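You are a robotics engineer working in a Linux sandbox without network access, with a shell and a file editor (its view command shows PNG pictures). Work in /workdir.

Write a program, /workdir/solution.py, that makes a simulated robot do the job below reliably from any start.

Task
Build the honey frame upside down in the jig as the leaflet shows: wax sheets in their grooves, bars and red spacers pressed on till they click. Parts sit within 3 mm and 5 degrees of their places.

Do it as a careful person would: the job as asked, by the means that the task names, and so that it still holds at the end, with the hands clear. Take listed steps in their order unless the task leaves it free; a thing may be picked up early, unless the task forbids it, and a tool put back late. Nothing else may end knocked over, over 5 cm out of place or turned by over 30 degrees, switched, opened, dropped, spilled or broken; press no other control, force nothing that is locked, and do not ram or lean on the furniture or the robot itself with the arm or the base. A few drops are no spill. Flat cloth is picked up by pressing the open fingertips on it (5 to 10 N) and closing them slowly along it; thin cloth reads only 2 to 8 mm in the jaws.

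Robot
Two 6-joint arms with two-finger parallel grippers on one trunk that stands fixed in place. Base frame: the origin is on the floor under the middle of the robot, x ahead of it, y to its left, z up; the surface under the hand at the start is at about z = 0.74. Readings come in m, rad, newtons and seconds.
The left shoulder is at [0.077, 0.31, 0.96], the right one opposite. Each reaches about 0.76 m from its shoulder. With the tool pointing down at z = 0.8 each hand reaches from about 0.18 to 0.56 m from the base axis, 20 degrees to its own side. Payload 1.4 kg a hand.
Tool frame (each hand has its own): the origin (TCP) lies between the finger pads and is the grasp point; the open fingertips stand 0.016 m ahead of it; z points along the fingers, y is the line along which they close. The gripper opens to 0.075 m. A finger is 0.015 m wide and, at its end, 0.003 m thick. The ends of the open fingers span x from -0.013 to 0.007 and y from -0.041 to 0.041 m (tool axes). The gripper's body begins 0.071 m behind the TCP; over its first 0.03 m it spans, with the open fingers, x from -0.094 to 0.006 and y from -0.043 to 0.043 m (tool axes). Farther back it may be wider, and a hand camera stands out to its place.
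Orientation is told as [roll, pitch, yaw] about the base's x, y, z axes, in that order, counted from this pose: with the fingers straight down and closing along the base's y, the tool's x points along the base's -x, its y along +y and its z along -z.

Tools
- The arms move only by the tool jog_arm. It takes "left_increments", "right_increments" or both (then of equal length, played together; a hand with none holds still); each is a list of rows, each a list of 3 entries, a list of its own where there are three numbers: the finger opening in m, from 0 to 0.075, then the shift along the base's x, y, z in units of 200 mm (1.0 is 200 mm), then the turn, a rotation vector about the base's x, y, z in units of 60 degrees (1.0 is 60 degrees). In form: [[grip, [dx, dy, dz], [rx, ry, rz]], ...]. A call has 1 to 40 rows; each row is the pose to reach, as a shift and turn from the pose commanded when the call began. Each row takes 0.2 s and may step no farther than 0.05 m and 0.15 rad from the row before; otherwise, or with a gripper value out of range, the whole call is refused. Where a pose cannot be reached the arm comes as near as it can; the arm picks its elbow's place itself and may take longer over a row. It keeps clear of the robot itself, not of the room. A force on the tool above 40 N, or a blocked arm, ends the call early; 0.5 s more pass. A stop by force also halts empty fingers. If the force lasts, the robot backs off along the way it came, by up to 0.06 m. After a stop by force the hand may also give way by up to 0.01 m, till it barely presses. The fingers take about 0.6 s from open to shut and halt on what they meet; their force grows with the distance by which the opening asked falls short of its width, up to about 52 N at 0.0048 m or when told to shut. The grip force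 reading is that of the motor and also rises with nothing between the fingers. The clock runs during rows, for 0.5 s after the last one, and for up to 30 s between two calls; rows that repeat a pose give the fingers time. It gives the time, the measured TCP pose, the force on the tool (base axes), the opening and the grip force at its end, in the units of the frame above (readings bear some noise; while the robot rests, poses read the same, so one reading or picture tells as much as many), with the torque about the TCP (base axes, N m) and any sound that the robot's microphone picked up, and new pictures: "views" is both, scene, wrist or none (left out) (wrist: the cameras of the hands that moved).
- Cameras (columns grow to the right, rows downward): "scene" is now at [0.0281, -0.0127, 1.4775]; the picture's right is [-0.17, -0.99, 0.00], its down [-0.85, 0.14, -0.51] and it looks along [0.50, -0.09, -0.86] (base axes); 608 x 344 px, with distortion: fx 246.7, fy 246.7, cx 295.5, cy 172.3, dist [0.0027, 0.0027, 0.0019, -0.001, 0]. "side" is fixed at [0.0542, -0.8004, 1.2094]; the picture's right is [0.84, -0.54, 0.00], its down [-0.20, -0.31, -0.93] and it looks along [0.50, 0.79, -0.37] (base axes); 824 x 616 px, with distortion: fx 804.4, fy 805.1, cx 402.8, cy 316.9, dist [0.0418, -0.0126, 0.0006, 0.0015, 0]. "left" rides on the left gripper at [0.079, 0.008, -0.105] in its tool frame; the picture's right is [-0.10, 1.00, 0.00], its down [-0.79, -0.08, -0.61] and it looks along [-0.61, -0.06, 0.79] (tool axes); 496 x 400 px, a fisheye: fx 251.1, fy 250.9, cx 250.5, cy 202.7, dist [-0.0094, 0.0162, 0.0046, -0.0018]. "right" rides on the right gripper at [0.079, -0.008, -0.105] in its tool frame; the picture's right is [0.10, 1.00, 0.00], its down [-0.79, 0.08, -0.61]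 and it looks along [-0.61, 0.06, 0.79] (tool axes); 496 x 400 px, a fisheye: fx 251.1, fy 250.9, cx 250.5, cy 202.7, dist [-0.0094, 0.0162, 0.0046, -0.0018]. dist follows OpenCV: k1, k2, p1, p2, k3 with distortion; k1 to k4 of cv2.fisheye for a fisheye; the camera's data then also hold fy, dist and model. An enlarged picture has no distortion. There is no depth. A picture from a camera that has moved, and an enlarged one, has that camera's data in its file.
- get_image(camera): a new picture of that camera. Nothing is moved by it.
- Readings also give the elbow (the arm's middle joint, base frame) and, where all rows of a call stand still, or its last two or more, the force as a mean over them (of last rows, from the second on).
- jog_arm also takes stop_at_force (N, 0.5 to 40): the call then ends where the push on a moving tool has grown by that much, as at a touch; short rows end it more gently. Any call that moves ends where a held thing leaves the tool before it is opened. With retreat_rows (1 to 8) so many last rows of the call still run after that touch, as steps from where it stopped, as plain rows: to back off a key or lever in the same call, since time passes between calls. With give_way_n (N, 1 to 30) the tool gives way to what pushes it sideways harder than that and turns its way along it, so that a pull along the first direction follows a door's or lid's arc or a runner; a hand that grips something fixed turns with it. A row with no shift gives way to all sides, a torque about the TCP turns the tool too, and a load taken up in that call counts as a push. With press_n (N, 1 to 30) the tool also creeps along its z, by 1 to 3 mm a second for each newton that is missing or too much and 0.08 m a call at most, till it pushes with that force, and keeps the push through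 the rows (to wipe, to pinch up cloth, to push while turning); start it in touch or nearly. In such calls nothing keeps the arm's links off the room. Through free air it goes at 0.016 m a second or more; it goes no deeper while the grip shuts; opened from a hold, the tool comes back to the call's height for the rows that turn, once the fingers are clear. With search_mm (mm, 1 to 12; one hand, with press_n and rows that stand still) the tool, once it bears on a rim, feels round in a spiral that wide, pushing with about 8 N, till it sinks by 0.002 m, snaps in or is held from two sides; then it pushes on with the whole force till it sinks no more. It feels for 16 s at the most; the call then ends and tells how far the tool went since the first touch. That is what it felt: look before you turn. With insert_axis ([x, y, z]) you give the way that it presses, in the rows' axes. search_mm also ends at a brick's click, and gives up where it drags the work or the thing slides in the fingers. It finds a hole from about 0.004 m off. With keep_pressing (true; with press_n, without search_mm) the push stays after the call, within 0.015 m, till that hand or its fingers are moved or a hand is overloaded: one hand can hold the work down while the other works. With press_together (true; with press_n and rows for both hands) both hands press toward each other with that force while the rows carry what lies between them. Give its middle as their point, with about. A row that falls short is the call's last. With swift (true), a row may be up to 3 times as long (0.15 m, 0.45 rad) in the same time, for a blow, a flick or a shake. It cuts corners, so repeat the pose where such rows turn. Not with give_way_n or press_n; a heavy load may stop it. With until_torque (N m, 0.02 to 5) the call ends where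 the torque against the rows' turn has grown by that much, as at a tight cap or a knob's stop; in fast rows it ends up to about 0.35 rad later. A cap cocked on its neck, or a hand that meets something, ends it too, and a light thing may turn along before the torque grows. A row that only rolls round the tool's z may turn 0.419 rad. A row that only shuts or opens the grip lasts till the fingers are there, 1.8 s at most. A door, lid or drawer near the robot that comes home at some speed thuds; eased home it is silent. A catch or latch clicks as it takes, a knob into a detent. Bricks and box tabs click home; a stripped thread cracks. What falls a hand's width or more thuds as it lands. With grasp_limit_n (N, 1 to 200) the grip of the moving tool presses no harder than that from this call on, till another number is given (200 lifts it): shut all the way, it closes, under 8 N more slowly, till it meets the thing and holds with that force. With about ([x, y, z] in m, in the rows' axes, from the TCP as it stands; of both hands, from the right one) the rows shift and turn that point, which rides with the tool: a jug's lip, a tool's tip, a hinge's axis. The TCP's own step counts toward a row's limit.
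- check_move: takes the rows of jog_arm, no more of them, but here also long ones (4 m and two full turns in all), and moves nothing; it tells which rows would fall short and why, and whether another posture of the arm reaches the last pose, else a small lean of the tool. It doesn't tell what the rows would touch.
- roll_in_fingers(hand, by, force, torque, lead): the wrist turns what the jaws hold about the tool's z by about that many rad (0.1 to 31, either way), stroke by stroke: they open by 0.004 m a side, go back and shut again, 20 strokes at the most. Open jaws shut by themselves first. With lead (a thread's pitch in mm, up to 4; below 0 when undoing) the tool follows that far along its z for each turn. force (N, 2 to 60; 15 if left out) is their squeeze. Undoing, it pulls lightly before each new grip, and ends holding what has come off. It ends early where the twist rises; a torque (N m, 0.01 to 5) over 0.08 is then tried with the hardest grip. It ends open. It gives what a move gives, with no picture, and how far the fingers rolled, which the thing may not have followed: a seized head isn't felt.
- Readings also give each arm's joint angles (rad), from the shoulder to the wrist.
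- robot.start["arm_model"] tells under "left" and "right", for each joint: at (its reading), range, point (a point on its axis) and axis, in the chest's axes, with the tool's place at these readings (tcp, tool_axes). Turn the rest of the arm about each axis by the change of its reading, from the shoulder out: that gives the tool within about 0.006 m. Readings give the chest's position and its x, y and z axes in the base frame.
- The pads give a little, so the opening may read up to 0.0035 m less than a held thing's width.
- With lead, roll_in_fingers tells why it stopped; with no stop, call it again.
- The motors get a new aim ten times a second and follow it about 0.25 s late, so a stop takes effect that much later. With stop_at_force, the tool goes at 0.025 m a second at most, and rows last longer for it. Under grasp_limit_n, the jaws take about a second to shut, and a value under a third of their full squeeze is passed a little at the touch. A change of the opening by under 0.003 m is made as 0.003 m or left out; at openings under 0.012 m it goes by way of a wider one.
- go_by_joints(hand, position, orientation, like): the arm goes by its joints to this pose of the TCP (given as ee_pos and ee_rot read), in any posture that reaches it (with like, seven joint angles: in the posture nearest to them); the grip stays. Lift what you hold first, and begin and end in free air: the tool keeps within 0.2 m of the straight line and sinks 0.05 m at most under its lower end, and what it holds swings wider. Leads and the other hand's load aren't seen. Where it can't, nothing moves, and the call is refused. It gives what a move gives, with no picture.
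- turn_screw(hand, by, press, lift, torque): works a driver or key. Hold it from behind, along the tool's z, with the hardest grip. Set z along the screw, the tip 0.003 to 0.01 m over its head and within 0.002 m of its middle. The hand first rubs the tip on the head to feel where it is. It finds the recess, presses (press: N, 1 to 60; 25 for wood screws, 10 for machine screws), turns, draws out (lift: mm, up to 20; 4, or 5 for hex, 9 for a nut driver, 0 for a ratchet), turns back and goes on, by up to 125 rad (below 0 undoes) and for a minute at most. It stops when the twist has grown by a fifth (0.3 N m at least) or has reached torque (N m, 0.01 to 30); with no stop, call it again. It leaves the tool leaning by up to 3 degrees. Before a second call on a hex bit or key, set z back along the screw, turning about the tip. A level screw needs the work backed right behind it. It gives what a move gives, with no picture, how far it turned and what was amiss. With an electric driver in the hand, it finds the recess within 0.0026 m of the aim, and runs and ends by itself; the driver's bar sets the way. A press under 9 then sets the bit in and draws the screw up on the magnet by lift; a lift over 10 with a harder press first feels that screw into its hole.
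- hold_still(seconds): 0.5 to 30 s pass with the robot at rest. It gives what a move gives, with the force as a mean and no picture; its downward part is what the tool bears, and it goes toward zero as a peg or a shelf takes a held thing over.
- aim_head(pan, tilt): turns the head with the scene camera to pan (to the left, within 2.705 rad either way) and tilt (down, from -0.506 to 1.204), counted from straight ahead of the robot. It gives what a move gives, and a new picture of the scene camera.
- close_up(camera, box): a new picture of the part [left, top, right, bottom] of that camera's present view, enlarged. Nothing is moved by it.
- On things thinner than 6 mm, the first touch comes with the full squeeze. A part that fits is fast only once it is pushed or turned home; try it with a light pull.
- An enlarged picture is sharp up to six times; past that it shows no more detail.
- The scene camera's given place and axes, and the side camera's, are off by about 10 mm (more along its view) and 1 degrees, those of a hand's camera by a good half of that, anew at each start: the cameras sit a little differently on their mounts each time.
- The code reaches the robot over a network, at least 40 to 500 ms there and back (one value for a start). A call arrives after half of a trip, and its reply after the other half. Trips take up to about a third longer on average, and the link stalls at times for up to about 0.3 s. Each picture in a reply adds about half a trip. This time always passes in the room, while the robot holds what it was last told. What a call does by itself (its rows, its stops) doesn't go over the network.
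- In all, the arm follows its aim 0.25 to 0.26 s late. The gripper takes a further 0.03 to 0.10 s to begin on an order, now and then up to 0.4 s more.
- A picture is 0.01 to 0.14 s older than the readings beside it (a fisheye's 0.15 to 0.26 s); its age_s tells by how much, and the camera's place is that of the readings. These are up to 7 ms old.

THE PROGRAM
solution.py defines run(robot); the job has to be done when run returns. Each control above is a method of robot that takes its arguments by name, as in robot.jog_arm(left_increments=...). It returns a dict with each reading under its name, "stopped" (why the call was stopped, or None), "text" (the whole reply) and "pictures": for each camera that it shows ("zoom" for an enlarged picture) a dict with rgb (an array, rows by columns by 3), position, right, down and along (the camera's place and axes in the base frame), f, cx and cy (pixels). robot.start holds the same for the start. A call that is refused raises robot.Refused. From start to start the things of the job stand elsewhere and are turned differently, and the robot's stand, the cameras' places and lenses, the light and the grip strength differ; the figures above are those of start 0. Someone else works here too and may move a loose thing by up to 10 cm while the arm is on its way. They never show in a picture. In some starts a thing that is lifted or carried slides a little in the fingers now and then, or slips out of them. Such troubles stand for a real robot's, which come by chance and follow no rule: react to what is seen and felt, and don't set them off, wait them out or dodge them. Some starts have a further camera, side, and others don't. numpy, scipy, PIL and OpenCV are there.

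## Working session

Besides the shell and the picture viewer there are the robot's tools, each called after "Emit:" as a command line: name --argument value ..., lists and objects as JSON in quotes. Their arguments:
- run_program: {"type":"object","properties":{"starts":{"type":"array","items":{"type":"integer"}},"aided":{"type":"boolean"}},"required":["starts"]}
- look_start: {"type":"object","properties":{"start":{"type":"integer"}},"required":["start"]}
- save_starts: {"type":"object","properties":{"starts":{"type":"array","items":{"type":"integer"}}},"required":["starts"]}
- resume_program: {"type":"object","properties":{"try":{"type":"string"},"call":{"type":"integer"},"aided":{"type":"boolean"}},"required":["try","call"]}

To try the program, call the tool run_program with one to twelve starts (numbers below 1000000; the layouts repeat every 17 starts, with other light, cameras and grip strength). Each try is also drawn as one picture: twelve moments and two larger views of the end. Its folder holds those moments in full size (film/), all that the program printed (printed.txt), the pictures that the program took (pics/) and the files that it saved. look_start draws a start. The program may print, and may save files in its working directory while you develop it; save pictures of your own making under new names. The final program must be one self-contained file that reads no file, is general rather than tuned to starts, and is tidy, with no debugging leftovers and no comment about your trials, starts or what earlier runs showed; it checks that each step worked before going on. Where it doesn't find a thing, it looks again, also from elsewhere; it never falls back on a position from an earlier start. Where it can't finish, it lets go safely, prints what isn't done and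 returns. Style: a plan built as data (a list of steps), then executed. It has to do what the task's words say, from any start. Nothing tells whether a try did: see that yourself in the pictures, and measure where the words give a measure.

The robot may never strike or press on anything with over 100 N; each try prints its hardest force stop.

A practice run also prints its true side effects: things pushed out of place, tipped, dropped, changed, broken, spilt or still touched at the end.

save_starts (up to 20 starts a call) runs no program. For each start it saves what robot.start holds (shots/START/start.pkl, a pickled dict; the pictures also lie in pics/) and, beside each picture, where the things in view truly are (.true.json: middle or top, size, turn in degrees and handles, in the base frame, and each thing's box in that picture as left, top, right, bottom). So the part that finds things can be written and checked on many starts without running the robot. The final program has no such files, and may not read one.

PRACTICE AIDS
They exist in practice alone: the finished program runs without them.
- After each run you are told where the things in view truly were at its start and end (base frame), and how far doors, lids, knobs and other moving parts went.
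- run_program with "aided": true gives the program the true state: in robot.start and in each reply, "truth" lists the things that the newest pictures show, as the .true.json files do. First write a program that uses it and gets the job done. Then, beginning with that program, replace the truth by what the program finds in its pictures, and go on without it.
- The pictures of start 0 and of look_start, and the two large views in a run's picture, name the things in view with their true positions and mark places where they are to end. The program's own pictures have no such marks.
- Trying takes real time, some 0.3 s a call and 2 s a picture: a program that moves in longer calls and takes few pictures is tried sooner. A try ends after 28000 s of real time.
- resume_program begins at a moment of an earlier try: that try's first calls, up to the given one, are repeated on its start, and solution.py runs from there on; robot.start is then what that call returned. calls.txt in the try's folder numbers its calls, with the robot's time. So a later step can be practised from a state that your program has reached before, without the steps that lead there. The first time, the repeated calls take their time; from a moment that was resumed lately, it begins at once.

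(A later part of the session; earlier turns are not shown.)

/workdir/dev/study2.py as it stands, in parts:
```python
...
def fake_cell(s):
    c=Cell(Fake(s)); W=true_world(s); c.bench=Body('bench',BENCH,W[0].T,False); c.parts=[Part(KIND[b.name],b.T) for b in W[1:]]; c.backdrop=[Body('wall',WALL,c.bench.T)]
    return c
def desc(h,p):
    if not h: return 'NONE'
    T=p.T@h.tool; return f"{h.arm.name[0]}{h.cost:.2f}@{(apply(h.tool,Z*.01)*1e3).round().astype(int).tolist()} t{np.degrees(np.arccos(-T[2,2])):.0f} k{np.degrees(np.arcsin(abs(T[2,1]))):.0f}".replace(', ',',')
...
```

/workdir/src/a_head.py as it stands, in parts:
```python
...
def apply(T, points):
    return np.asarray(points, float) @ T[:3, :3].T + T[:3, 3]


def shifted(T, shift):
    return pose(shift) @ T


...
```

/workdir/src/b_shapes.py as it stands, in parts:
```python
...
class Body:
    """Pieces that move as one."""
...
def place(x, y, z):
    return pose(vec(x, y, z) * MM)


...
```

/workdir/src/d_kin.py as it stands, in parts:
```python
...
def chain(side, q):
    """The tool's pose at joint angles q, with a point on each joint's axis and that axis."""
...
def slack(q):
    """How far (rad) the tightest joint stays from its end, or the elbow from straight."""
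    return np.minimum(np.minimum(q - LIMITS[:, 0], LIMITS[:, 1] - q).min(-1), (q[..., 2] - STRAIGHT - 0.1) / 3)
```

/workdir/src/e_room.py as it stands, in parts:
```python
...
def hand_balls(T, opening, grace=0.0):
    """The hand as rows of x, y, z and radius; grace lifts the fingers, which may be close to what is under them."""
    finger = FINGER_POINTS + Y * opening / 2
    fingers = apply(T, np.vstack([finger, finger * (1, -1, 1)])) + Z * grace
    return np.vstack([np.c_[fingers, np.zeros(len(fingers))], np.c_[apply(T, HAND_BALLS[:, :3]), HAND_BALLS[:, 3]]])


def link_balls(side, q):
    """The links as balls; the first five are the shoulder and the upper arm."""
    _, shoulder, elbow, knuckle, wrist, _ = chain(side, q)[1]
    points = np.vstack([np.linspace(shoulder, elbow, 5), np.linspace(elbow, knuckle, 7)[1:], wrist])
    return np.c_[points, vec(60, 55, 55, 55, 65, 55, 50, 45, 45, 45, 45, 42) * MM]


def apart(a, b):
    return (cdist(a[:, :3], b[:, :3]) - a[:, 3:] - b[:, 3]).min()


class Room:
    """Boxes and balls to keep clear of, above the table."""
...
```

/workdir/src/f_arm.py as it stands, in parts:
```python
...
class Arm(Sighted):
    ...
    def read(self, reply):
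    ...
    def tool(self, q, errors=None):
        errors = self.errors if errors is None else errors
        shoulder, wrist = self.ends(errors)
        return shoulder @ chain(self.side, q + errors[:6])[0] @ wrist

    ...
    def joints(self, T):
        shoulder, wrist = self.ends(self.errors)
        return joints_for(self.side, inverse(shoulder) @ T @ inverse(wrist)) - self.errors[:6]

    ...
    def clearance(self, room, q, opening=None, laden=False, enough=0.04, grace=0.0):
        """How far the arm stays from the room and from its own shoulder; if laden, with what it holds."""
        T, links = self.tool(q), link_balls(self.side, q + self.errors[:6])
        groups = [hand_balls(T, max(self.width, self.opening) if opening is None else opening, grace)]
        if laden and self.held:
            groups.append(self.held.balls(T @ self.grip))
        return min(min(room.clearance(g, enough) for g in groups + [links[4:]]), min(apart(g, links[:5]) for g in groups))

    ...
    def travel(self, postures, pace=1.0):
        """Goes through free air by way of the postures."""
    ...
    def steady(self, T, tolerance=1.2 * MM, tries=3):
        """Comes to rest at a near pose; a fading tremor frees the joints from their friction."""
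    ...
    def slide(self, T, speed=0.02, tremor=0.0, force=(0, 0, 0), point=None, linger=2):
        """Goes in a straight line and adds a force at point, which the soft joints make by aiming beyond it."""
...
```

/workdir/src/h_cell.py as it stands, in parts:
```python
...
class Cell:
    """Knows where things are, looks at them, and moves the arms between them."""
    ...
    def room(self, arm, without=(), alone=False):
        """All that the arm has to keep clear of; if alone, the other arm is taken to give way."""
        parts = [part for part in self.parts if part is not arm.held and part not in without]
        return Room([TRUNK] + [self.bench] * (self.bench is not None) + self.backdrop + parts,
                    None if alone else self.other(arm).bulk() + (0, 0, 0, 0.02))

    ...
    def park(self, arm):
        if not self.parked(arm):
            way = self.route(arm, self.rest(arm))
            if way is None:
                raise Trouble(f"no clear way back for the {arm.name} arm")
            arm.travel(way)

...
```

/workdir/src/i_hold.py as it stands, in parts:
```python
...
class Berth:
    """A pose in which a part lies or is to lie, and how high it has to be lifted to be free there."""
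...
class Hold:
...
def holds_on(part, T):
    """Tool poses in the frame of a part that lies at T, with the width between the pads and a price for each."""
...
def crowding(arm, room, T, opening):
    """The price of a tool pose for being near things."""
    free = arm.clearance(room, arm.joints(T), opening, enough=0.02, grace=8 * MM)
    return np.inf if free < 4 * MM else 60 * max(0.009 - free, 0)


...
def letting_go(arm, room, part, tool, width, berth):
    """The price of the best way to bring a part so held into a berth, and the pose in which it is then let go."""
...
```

```bash
cd /workdir; awk '$1>75' runs/017_start2/log.txt | grep -v steady | cut -c1-200
```

```text
  76.9   slide l [-3.9  1.9 -8.   0.2  0.9  0.1] miss5.3 w21.8 F[-1.1  0.1 -2.8]
  76.9 v010 l:0.75/130 d1.0 s:0.94/203 d0.4 | top bar 0.72/112 [86.5 19.7 24.   0.3 -0.1  4.5] mv1.4 sd[0.1 0.3 0.3] t0.1
  76.9 TRUE [86. 20. 31.] yaw -86.0 tilt 1 est [86.5 19.6 32. ]
  88.8 v011 r:0.81/106 d6.3 l:0.61/97 d0.5 s:0.74/99 d0.2 | top bar 0.64/120 [-2.9  6.7 35.1  0.8  1.2  0.7] mv0.7 sd[0.1 0.4 0.3] t0.2
 101.8 v012 r:0.74/97 d0.6 l:0.64/107 d0.6 s:0.80/111 d0.2 | top bar 0.63/122 [-0.8  0.7 31.1  0.1  0.3 -0. ] mv0.5 sd[0.1 0.3 0.3] t0.3
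 101.8 TRUE [-1.  1. 39.] yaw -90.0 tilt 1 est [-0.7  0.7 39.1]
 105.4   slide l [-0.6  1.3 -0.3  0.2 -0.2 -0.1] miss1.7 w21.8 F[ 0.2 -0.4  1.8]
 106.6   jaws l 36 w35.5 F[-2.1  0.2  2.6] 0.1
 109.0   slide l [ 1.2 -0.8  0.7 -0.2 -0.5 -0.1] miss1.4 w35.8 F[ 1.1 -0.4 -2.3]
 109.0 v013 r:0.86/142 d0.2 l:0.64/138 d0.4 s:0.90/131 d0.4 | top bar 0.73/175 [-0.3  0.6 20.2  0.1 -0.5 -0. ] mv1.0 sd[0.1 0.2 0.2] t0.3
 109.0 TRUE [ 0. -0. 28.] yaw -90.0 tilt 0 est [-0.4  0.6 28.2]
 109.0 l0.06@[0,0,80] w22 t15 k0
 113.8 v014 l:0.66/113 d6.1 s:0.76/182 d4.1 | side bar 0.41/41 [ 74.7 285.    6.6  -0.1   0.1  -1.1] mv0.6 sd[0.2 0.2 0.2] t0.2
 118.3 v015 l:0.60/110 d1.7 s:0.79/174 d0.6 | side bar 0.36/37 [ 74.6 284.8   7.2  -0.1   0.1  -1.2] mv0.7 sd[0.2 0.2 0.2] t0.2
 126.8   slide l [ 1.5  0.6  1.4 -0.1 -0.2  0.2] miss1.7 w43.8 F[ 1.6 -0.7  1.9]
 133.0   jaws l 0 w21.1 F[ 1.6 -0.   0.1] 35.0
 134.1   jaws l 0 w21.1 F[ 1.5 -0.   0.1] 34.6
 137.3   slide l [ 0.9 -0.2 -3.   0.   0.3  0.1] miss1.0 w21.1 F[-5.2 -0.1 -2.3]
 137.3 v016 l:0.61/89 d1.8 s:0.76/129 d0.6 | side bar 0.35/31 [ 75.  284.5  40.4  -0.2  -0.4  -0.7] mv0.8 sd[0.1 0.3 0.2] t0.2
 137.3 TRUE [ 75. 285. 110.] yaw -90.0 tilt 0 est [ 74.5 284.7 110.4]
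 150.5 v017 r:0.76/174 d2.8 l:0.65/123 d3.1 s:0.84/191 d1.3 | side bar 0.59/57 [   3.4    2.9   55.7    1.4    5.6 -179. ] mv2.5 sd[0.1 0.2 0.2] t0.4
 159.5 v018 r:0.74/204 d1.3 l:0.61/113 d0.8 s:0.80/175 d1.6 | side bar 0.57/55 [ -2.    0.8  39.4   0.3  -6.1 179.6] mv2.7 sd[0.1 0.2 0.1] t0.4
 164.3 v019 r:0.77/198 d0.4 l:0.65/116 d0.2 s:0.82/194 d0.4 | side bar 0.59/59 [   0.3    4.8   42.7    0.1    6.7 -179.8] mv0.9 sd[0.1 0.2 0.2] t0.4
 177.4 v020 r:0.75/195 d0.7 l:0.66/116 d0.6 s:0.81/191 d0.3 | side bar 0.57/57 [  1.8   3.5  44.6  -0.5  -5.5 179.7] mv0.9 sd[0.1 0.2 0.1] t0.4
 182.2 TRUE [ -1.  -2. 112.] yaw 91.0 tilt 4 est [ -0.3  -2.1 112.6]
 184.8   slide l [-0.6 -1.  -3.7 -0.3  0.1 -0. ] miss2.0 w21.1 F[-0.6  0.6 -0.7]
 184.8    foot [ -1.1   2.2  30.8   0.2  -5.9 179.9]
 187.4   slide l [-1.3 -1.4 -3.6  0.1  0.2 -0.1] miss2.2 w21.1 F[-7.6  6.2 -0.8]
 187.4    foot [ -1.8  -0.6  29.    0.2  -6.5 179.8]
 187.4 v021 r:0.74/204 d0.5 l:0.64/111 d2.4 s:0.77/166 d0.6 | side bar 0.51/48 [  -0.6    0.6   28.8    0.2    6.2 -179.6] mv1.7 sd[0.1 0.2 0.1] t0.4
 187.4 TRUE [-1. -4. 99.] yaw 90.0 tilt 3 est [-0.8 -4.2 98.6]
 191.5   slide l [ 0.4  0.2 -6.7  0.2 -0.1 -0.4] miss2.2 w21.1 F[ 0.6 -0.4  2.5]
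 191.5    foot [  0.3   1.3  21.5  -0.2  -0.4 179.6]
 193.4   slide l [ 0.1  0.1 -2.1  0.4  0.   0. ] miss0.9 w21.1 F[-0.2  0.3  1.8]
 193.4    foot [  -0.2    1.3   21.1   -0.     0.6 -180. ]
 193.4 v022 r:0.78/214 d0.4 l:0.65/105 d1.3 s:0.81/190 d0.4 | side bar 0.47/36 [  -0.7    0.4   21.7    0.     0.3 -179.8] mv1.2 sd[0.1 0.2 0.1] t0.4
 193.4 TRUE [-1. -0. 91.] yaw 90.0 tilt 1 est [-0.8  0.2 91.7]
 195.9   slide l [-0.1  0.1  1.5  0.1 -0.2  0. ] miss0.5 w21.1 F[ 5.7 -4.3  5.7]
 195.9    foot [  -0.     0.8   21.7    0.4    0.1 -180. ]
 197.6   slide l [-0.6 -0.2  1.   0.2 -0.1 -0.1] miss0.6 w21.1 F[ 1.3 -1.   6. ]
 197.6    foot [ -0.8   0.7  21.2  -0.1  -0.3 179.9]
 199.4   slide l [-1.1  1.1 -0.5  0.2  0.   0.1] miss1.8 w21.1 F[-2.1  1.3 11.8]
 199.4    foot [  -1.4    2.    19.7   -0.1    0.3 -179.9]
 201.3    >> heard: snap
 201.3   slide l [-1.3  1.2 -2.1  0.4  0.  -0.1] miss2.3 w21.1 F[ 2.5 -1.9 16.7]
 201.3    foot [ -1.6   2.4  18.1   0.   -0.6 179.9]
 203.5   slide l [-1.2  1.2 -3.   0.7  0.3 -0. ] miss3.0 w21.1 F[ 0.3 -1.  19.2]
 203.5    foot [ -1.9   3.   17.2   0.4  -1.1 180. ]
 205.7   slide l [-3.4  2.8 -4.8  0.9  0.4 -0. ] miss6.0 w21.1 F[ 1.6 -2.3 23.4]
 205.7    foot [ -4.2   5.   15.4   0.6  -1.5 179.9]
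 205.7 v023 r:0.75/197 d0.2 l:0.16/27 d0.4 s:0.79/185 d0.2 | side bar 0.25/18 [  -6.     4.6   15.8   -1.8    0.6 -179.5] mv1.8 sd[0.1 0.5 0.4] t0.4
 205.7 TRUE [-1. -0. 90.] yaw 90.0 tilt 0 est [-4.6  4.1 85.8]
 209.1   slide l [ 3.  -3.3  4.8 -0.9 -1.1  0. ] miss6.9 w21.1 F[-1.7  0.9  1.4]
 210.4   jaws l 35 w35.2 F[-3.3  2.   0.2] 0.0
 214.2   slide l [-0.6 -0.2 -9.1  0.6  0.5 -0.1] miss2.8 w35.2 F[-1.4  0.5 -1.4]
 214.2 v024 r:0.75/224 d0.7 l:0.75/160 d2.0 s:0.83/220 d0.6 | side bar 0.64/88 [  -0.3    0.1   20.2   -0.2    0.1 -179.6] mv1.1 sd[0.1 0.1 0.1] t0.4
 214.2 TRUE [ 0. -0. 90.] yaw 90.0 tilt 0 est [-0.1  0.1 90.2]
 214.2 l0.01@[0,0,80] w22 t5 k0
 218.1 v025 l:0.66/98 d2.5 s:0.71/143 d1.3 | side bar 0.54/77 [ 75.  335.3   6.3  -0.    0.2  -0.1] mv0.4 sd[0.2 0.2 0.2] t0.2
 222.6 v026 l:0.66/100 d1.6 s:0.72/143 d0.7 | side bar 0.53/75 [ 74.9 335.2   6.7  -0.1   0.2  -0.1] mv0.5 sd[0.1 0.1 0.2] t0.2
 230.9   slide l [-0.  -1.1  1.7  0.  -0.2  0.1] miss1.2 w44.2 F[-0.1 -0.5  1.8]
 237.0   jaws l 0 w21.1 F[1.6 0.1 0.4] 34.0
 238.2   jaws l 0 w21.1 F[ 0.9 -0.1  0.5] 33.7
 241.4   slide l [-0.6  0.2 -5.5  0.   0.3 -0. ] miss2.1 w21.1 F[ 0.3  0.  -1.3]
 241.4 v027 l:0.56/62 d1.6 s:0.69/105 d0.5 | side bar 0.33/30 [ 73.5 334.9  38.2   0.1   0.4  -0.9] mv0.6 sd[0.1 0.3 0.4] t0.2
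 241.4 TRUE [ 74. 335. 106.] yaw -90.0 tilt 0 est [ 74.  334.8 108.2]
 249.2 v028 r:0.79/234 d2.6 l:0.68/116 d1.7 s:0.77/215 d0.7 | side bar 0.59/73 [  2.6 174.9  54.4   3.4  -0.   -0.4] mv1.0 sd[0.1 0.1 0.2] t0.3
 254.0 v029 r:0.81/236 d0.2 l:0.65/99 d0.7 s:0.75/202 d0.6 | side bar 0.58/72 [  0.1 177.5  40.4   4.1   0.    0.1] mv0.5 sd[0.  0.1 0.2] t0.4
 254.0 TRUE [  0. 172. 110.] yaw -89.0 tilt 4 est [  0.1 172.5 110.2]
 256.8   slide l [-0.7  0.2 -1.5  0.   0.1 -0.2] miss1.1 w21.1 F[-0.9  0.5  0.2]
 256.8    foot [ -1.2 177.7  33.1   4.    0.1  -0.2]
 259.3   slide l [-0.9 -1.3 -4.  -0.2  0.3 -0.2] miss2.5 w21.1 F[1.7 0.5 0.6]
 259.3    foot [ -1.6 172.7  28.5   3.8   0.3  -0.3]
 259.3 v030 r:0.83/223 d0.4 l:0.61/91 d1.0 s:0.73/192 d0.4 | side bar 0.53/57 [ -0.7 173.9  28.7   3.9  -0.   -0.3] mv1.5 sd[0.1 0.1 0.2] t0.4
 259.3 TRUE [ -1. 169.  98.] yaw -89.0 tilt 4 est [ -0.7 169.2  98.5]
 263.3   slide l [-0.4 -0.5 -4.4  0.4 -0.1 -0.3] miss1.4 w21.1 F[ 2.5 -1.2 -0.1]
 263.3    foot [ -0.6 174.5  23.8   0.4  -0.1  -0.3]
 265.3   slide l [-0.2  0.2 -1.7  0.4 -0.1 -0. ] miss1.0 w21.1 F[ 2.1 -0.9  2.3]
 265.3    foot [ -0.4 175.3  21.5   0.4  -0.1  -0. ]
 265.3 v031 r:0.85/222 d0.3 l:0.60/92 d1.8 s:0.72/200 d0.7 | side bar 0.53/54 [ -0.2 174.5  20.3   1.2  -0.5  -0.7] mv1.5 sd[0.1 0.1 0.1] t0.4
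 265.3 TRUE [ -1. 173.  91.] yaw -89.0 tilt 0 est [ -0.8 173.   90.3]
 268.1   slide l [-0.2  0.   0.2  0.3 -0.1 -0.2] miss0.6 w21.1 F[ 1.5 -1.3  2.5]
 268.1    foot [ -0.3 175.   20.4   0.3  -0.1  -0.2]
 269.6   slide l [-0.6  0.1 -0.7  0.3 -0.  -0.1] miss0.9 w21.1 F[-1.1 -0.2  5. ]
 269.6    foot [ -0.9 175.   19.5   0.3  -0.   -0.1]
 271.2   slide l [-0.9 -0.2 -1.3  0.3 -0.  -0.1] miss1.0 w21.1 F[ 0.7 -1.1  9.8]
 271.2    foot [ -1.2 174.6  18.9   0.3  -0.   -0.1]
 273.0   slide l [-1.3  0.2 -1.9  0.2  0.2 -0.2] miss1.8 w21.1 F[-1.2  0.  13.5]
 273.0    foot [ -1.9 174.9  18.3   0.2   0.2  -0.2]
 274.8    >> heard: snap
 274.8   slide l [-1.8 -0.4 -3.5  0.4  0.2 -0.3] miss2.4 w21.1 F[ 1.2 -1.5 18.2]
 274.8    foot [ -2.4 174.5  16.7   0.4   0.2  -0.3]
 276.9   slide l [-2.  -0.8 -4.3  0.5  0.5 -0.3] miss3.1 w21.1 F[-0.6 -0.3 22. ]
 276.9    foot [ -3.1 174.4  16.    0.5   0.5  -0.3]
 276.9 v032 r:0.87/225 d0.4 l:0.62/93 d4.2 s:0.75/206 d0.4 | side bar 0.59/57 [ -0.4 174.1  20.5   0.4   0.2  -0.3] mv5.3 sd[0.1 0.1 0.2] t0.4
 276.9 TRUE [ -1. 173.  90.] yaw -89.0 tilt 0 est [ -0.1 173.6  90.5]
 280.2   slide l [ 1.8 -0.3  3.3  0.1 -0.7  0. ] miss3.2 w21.1 F[-0.9  0.1  1. ]
 281.5   jaws l 35 w35.2 F[-1.1  0.1  0.4] 0.1
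 285.5   slide l [-0.4 -0.2 -1.1  0.1  0.2 -0.1] miss0.6 w35.2 F[-2.9  1.  -1.5]
 285.5 v033 r:0.85/239 d0.4 l:0.78/175 d1.3 s:0.76/242 d0.4 | side bar 0.71/134 [ -0.5 173.6  20.8  -0.2   0.2   0.9] mv4.3 sd[0.1 0.1 0.1] t0.4
 285.5 TRUE [ -1. 173.  90.] yaw -89.0 tilt 0 est [ -0.2 173.9  90.8]
```

```bash
cd /workdir
cat > /tmp/a.py <<'E'
exec(open('/workdir/dev/study2.py').read().split("if __name__")[0])
c=fake_cell(3)
top=[p for p in c.parts if p.kind is TOP][0]; top.T=c.bench.T@place(0,0,20); top.seated=True
for p in sorted([p for p in c.parts if p.kind is SIDE],key=lambda p:p.T[1,3])[:2]:
  B=Berth(c.bench.T@place(0,-173.75,20),.016,True); src=Berth(p.T,.025)
  tools,widths,prices=holds_on(p,p.T)
  for arm in c.arms:
    s0=np.minimum(slack(arm.joints(p.T@tools)),slack(arm.joints(shifted(p.T@tools,Z*.033))))
    s1=np.max([np.minimum(slack(arm.joints(B.T@tw@tools)),slack(arm.joints(shifted(B.T@tw@tools,Z*.024)))) for tw in p.twins],0)
    m=np.minimum(s0,s1); room=c.room(arm,[p],True)
    for k in np.argsort(-m)[:6]:
        print(arm.name,desc(Hold(arm,tools[k],widths[k],0),p),widths[k],f'{s0[k]:.3f} {s1[k]:.3f}',crowding(arm,room,p.T@tools[k],widths[k]+.022),arm.joints(p.T@tools[k]))
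E
python /tmp/a.py
```

```text
left l0.00@[0,0,126] t80 k0 0.009000000000000001 0.292 0.244 0 [-0.14  0.5   0.91 -2.81  0.14  0.02]
left l0.00@[0,0,115] t80 k0 0.009000000000000001 0.244 0.248 0 [-0.14  0.55  0.91 -2.86  0.14  0.02]
left l0.00@[0,0,80] t75 k0 0.009000000000000001 0.295 0.223 0 [-0.14  0.63  0.87 -2.8   0.13  0.04]
left l0.00@[0,0,100] t75 k0 0.009000000000000001 0.377 0.217 0 [-0.14  0.54  0.87 -2.72  0.13  0.04]
left l0.00@[0,0,115] t75 k0 0.009000000000000001 0.442 0.211 0 [-0.14  0.48  0.87 -2.66  0.13  0.04]
left l0.00@[0,0,126] t75 k0 0.009000000000000001 0.490 0.205 0 [-0.14  0.43  0.87 -2.61  0.13  0.04]
right r0.00@[0,0,126] t5 k0 0.009000000000000001 -0.033 0.268 0 [ 0.83  1.35 -1.33 -0.08 -0.06 -0.83]
right r0.00@[0,0,126] t10 k0 0.009000000000000001 -0.033 0.320 0 [ 0.84  1.34 -1.33 -0.13 -0.13 -0.84]
right r0.00@[0,0,126] t15 k0 0.009000000000000001 -0.033 0.367 0 [ 0.86  1.34 -1.33 -0.18 -0.2  -0.84]
right r0.00@[0,0,126] t20 k0 0.009000000000000001 -0.033 0.410 0 [ 0.88  1.34 -1.33 -0.23 -0.27 -0.85]
right r0.00@[0,0,80] t70 k0 0.022 -0.033 0.107 inf [ 0.7   1.56 -1.33 -1.29  0.8   0.39]
right r0.00@[0,0,80] t65 k0 0.022 -0.033 0.224 0 [ 0.71  1.53 -1.33 -1.15  0.76  0.46]
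left l0.00@[0,0,126] t80 k0 0.009000000000000001 0.282 0.244 0 [ 0.02  0.5   0.93 -2.82 -0.02 -0.  ]
left l0.00@[0,0,115] t80 k0 0.009000000000000001 0.233 0.248 0 [ 0.02  0.55  0.92 -2.87 -0.02 -0.  ]
left l0.00@[0,0,80] t75 k0 0.009000000000000001 0.283 0.223 0 [ 0.02  0.63  0.88 -2.82 -0.02 -0.  ]
left l0.00@[0,0,100] t75 k0 0.009000000000000001 0.366 0.217 0 [ 0.02  0.54  0.89 -2.73 -0.02 -0.  ]
left l0.00@[0,0,115] t75 k0 0.009000000000000001 0.431 0.211 0 [ 0.02  0.47  0.89 -2.67 -0.02 -0.  ]
left l0.00@[0,0,126] t75 k0 0.009000000000000001 0.481 0.205 0 [ 0.02  0.43  0.89 -2.62 -0.02 -0.  ]
right r0.00@[0,0,80] t65 k0 0.022 -0.033 0.224 inf [ 0.77  1.53 -1.33 -1.18  0.71  0.41]
right r0.00@[0,0,80] t60 k0 0.022 -0.033 0.312 0 [ 0.78  1.51 -1.33 -1.06  0.66  0.47]
right r0.00@[0,0,80] t70 k0 0.022 -0.033 0.107 inf [ 0.76  1.57 -1.33 -1.32  0.75  0.35]
right r0.00@[0,0,126] t20 k0 0.009000000000000001 -0.033 0.410 0 [ 0.92  1.35 -1.33 -0.23 -0.28 -0.89]
right r0.00@[0,0,126] t15 k0 0.009000000000000001 -0.033 0.367 0 [ 0.9   1.35 -1.33 -0.18 -0.2  -0.89]
right r0.00@[0,0,126] t10 k0 0.009000000000000001 -0.033 0.320 0 [ 0.89  1.35 -1.33 -0.13 -0.14 -0.88]
```

```bash
cd /workdir; cat >> /tmp/a.py <<'E'
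    if arm.side>0:
      for k in np.argsort(-m)[:3]:
        print(' let',letting_go(arm,room,p,tools[k],widths[k],Berth(B.T,.016,True))[0],Room([Body("part", p.pieces)]).clearance(np.c_[apply(tools[k], HAND_BALLS[:, :3]), HAND_BALLS[:, 3]], floor=-np.inf))
        for tw in p.twins:
            q=arm.joints(B.T@tw@tools[k]); T=arm.tool(q); links=link_balls(1,q); hb=hand_balls(T,.02)
            print('   ',q,slack(q),room.clearance(hb),room.clearance(links[4:]),apart(hb,links[:5]))
E
python /tmp/a.py | grep -v '^left\|^right' | head -9
```

```text
 let inf 0.04
    [-1.13  1.1  -0.48 -1.8   1.1   0.35] 0.25076645932930225 0.04 -0.015698666632946667 0.2226931679042115
    [-0.72  1.55 -1.33  1.12 -0.71 -2.99] -1.1603273637689835 0.04 0.04 0.016136583555645678
 let inf 0.04
    [-1.13  1.12 -0.47 -1.82  1.1   0.35] 0.2524100824117929 0.04 -0.014632580781313465 0.2226932744077148
    [-0.72  1.56 -1.33  1.11 -0.71 -2.99] -1.146804189187473 0.04 0.04 0.015933867223508383
 let inf 0.04
    [-1.12  1.18 -0.55 -1.65  1.05  0.49] 0.22616573651779107 0.027764819580092803 -0.0090937264912897 0.22197663684353452
    [-0.73  1.58 -1.33  0.98 -0.7  -2.91] -1.017031248865126 0.02943196420415436 0.04 0.018856195456815578
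```

```bash
cd /workdir; cp solution.py dev/try1.py; cat > solution.py <<'E'
exec(open('/workdir/dev/lib.py').read()); exec(open('/workdir/dev/hooks.py').read())
def run(robot):
    c=Cell(robot); c.backdrop=[]; a=c.arms[0]; c.park(c.arms[1])
    for lift,el in ((1.1,-0.48),(0.5,0.2),(0.1,0.4)):
        q=vec(-0.6,lift,el,-1.8,0.8,0.3); a.travel([vec(-0.6,0.3,0.2,-1.8,0.8,0.3),q]); T0=chain(1,a.aim)[0]; rows=[]
        for q1 in np.arange(-0.7,-1.75,-0.1):
            q[0]=q1; s=gap(T0,chain(1,q)[0]); rows.append([0.05,(s[:3]/0.2).tolist(),(s[3:]/(60*DEG)).tolist()])
        print(lift,robot.check_move(left_increments=rows)['text'][:600])
    a.travel([vec(-0.6,1.1,-0.48,-1.8,1.1,.35),vec(-1.13,1.1,-0.48,-1.8,1.1,.35)]); print(a.q)
    for cam in('scene','side'):
        try: cv2.imwrite(cam+'.png',robot.get_image(camera=cam)['pictures'][cam]['rgb'][...,::-1])
        except Exception as e: print(e)
E
```

```text
(no output)
```

Emit:
run_program --starts '[3]'

```text
start 3: the program ran to its end; ended at 33 s after 11 calls; force stops 0; side effects: none; picture: runs/018_start3/film.png
truly, at the start (base frame, m): grooved top bar middle [0.557, -0.016, 0.748], turned -89.0 degrees; wax foundation sheet middle [0.451, -0.385, 0.804], turned -90.0 degrees; wax foundation sheet middle [0.509, -0.385, 0.804], turned -90.0 degrees; side bar middle [0.54, 0.355, 0.816], turned -90.0 degrees; side bar middle [0.54, 0.305, 0.816], turned -90.0 degrees; side bar middle [0.54, 0.255, 0.816], turned -90.0 degrees; thin bottom bar middle [0.606, -0.028, 0.755], turned -90.0 degrees; frame spacer middle [0.708, 0.239, 0.747], turned 55.0 degrees; frame spacer middle [0.524, 0.411, 0.747], turned -75.0 degrees
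truly, at the end (base frame, m): grooved top bar middle [0.557, -0.016, 0.748], turned -89.0 degrees; wax foundation sheet middle [0.451, -0.385, 0.804], turned -90.0 degrees; wax foundation sheet middle [0.509, -0.385, 0.804], turned -90.0 degrees; side bar middle [0.54, 0.355, 0.816], turned -90.0 degrees; side bar middle [0.54, 0.305, 0.816], turned -90.0 degrees; side bar middle [0.54, 0.255, 0.816], turned -90.0 degrees; thin bottom bar middle [0.606, -0.028, 0.755], turned -90.0 degrees; frame spacer middle [0.708, 0.239, 0.747], turned 55.0 degrees; frame spacer middle [0.524, 0.411, 0.747], turned -75.0 degrees; honey frame leaflet middle [0.837, -0.119, 0.873], turned -93.0 degrees
1.1 left hand would fall short: row 8, 9, 10, 11 (row 8: the arm would meet the robot's body; short by 0.022 m and 0.035 rad; no clear posture reaches the last pose from here)
0.5 left hand would fall short: row 11 (row 11: the arm would meet the other arm; short by 0.049 m and 0.087 rad; no clear posture reaches the last pose from here)
0.1 left hand would fall short: row 11 (row 11: the arm would meet the robot's body; short by 0.014 m and 0.035 rad; no clear posture reaches the last pose from here; it does with the tool turned by [-0.052, 0.017, -0.262] rad about the base axes)
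[-1.12  1.08 -0.47 -1.8   1.1   0.35]
```

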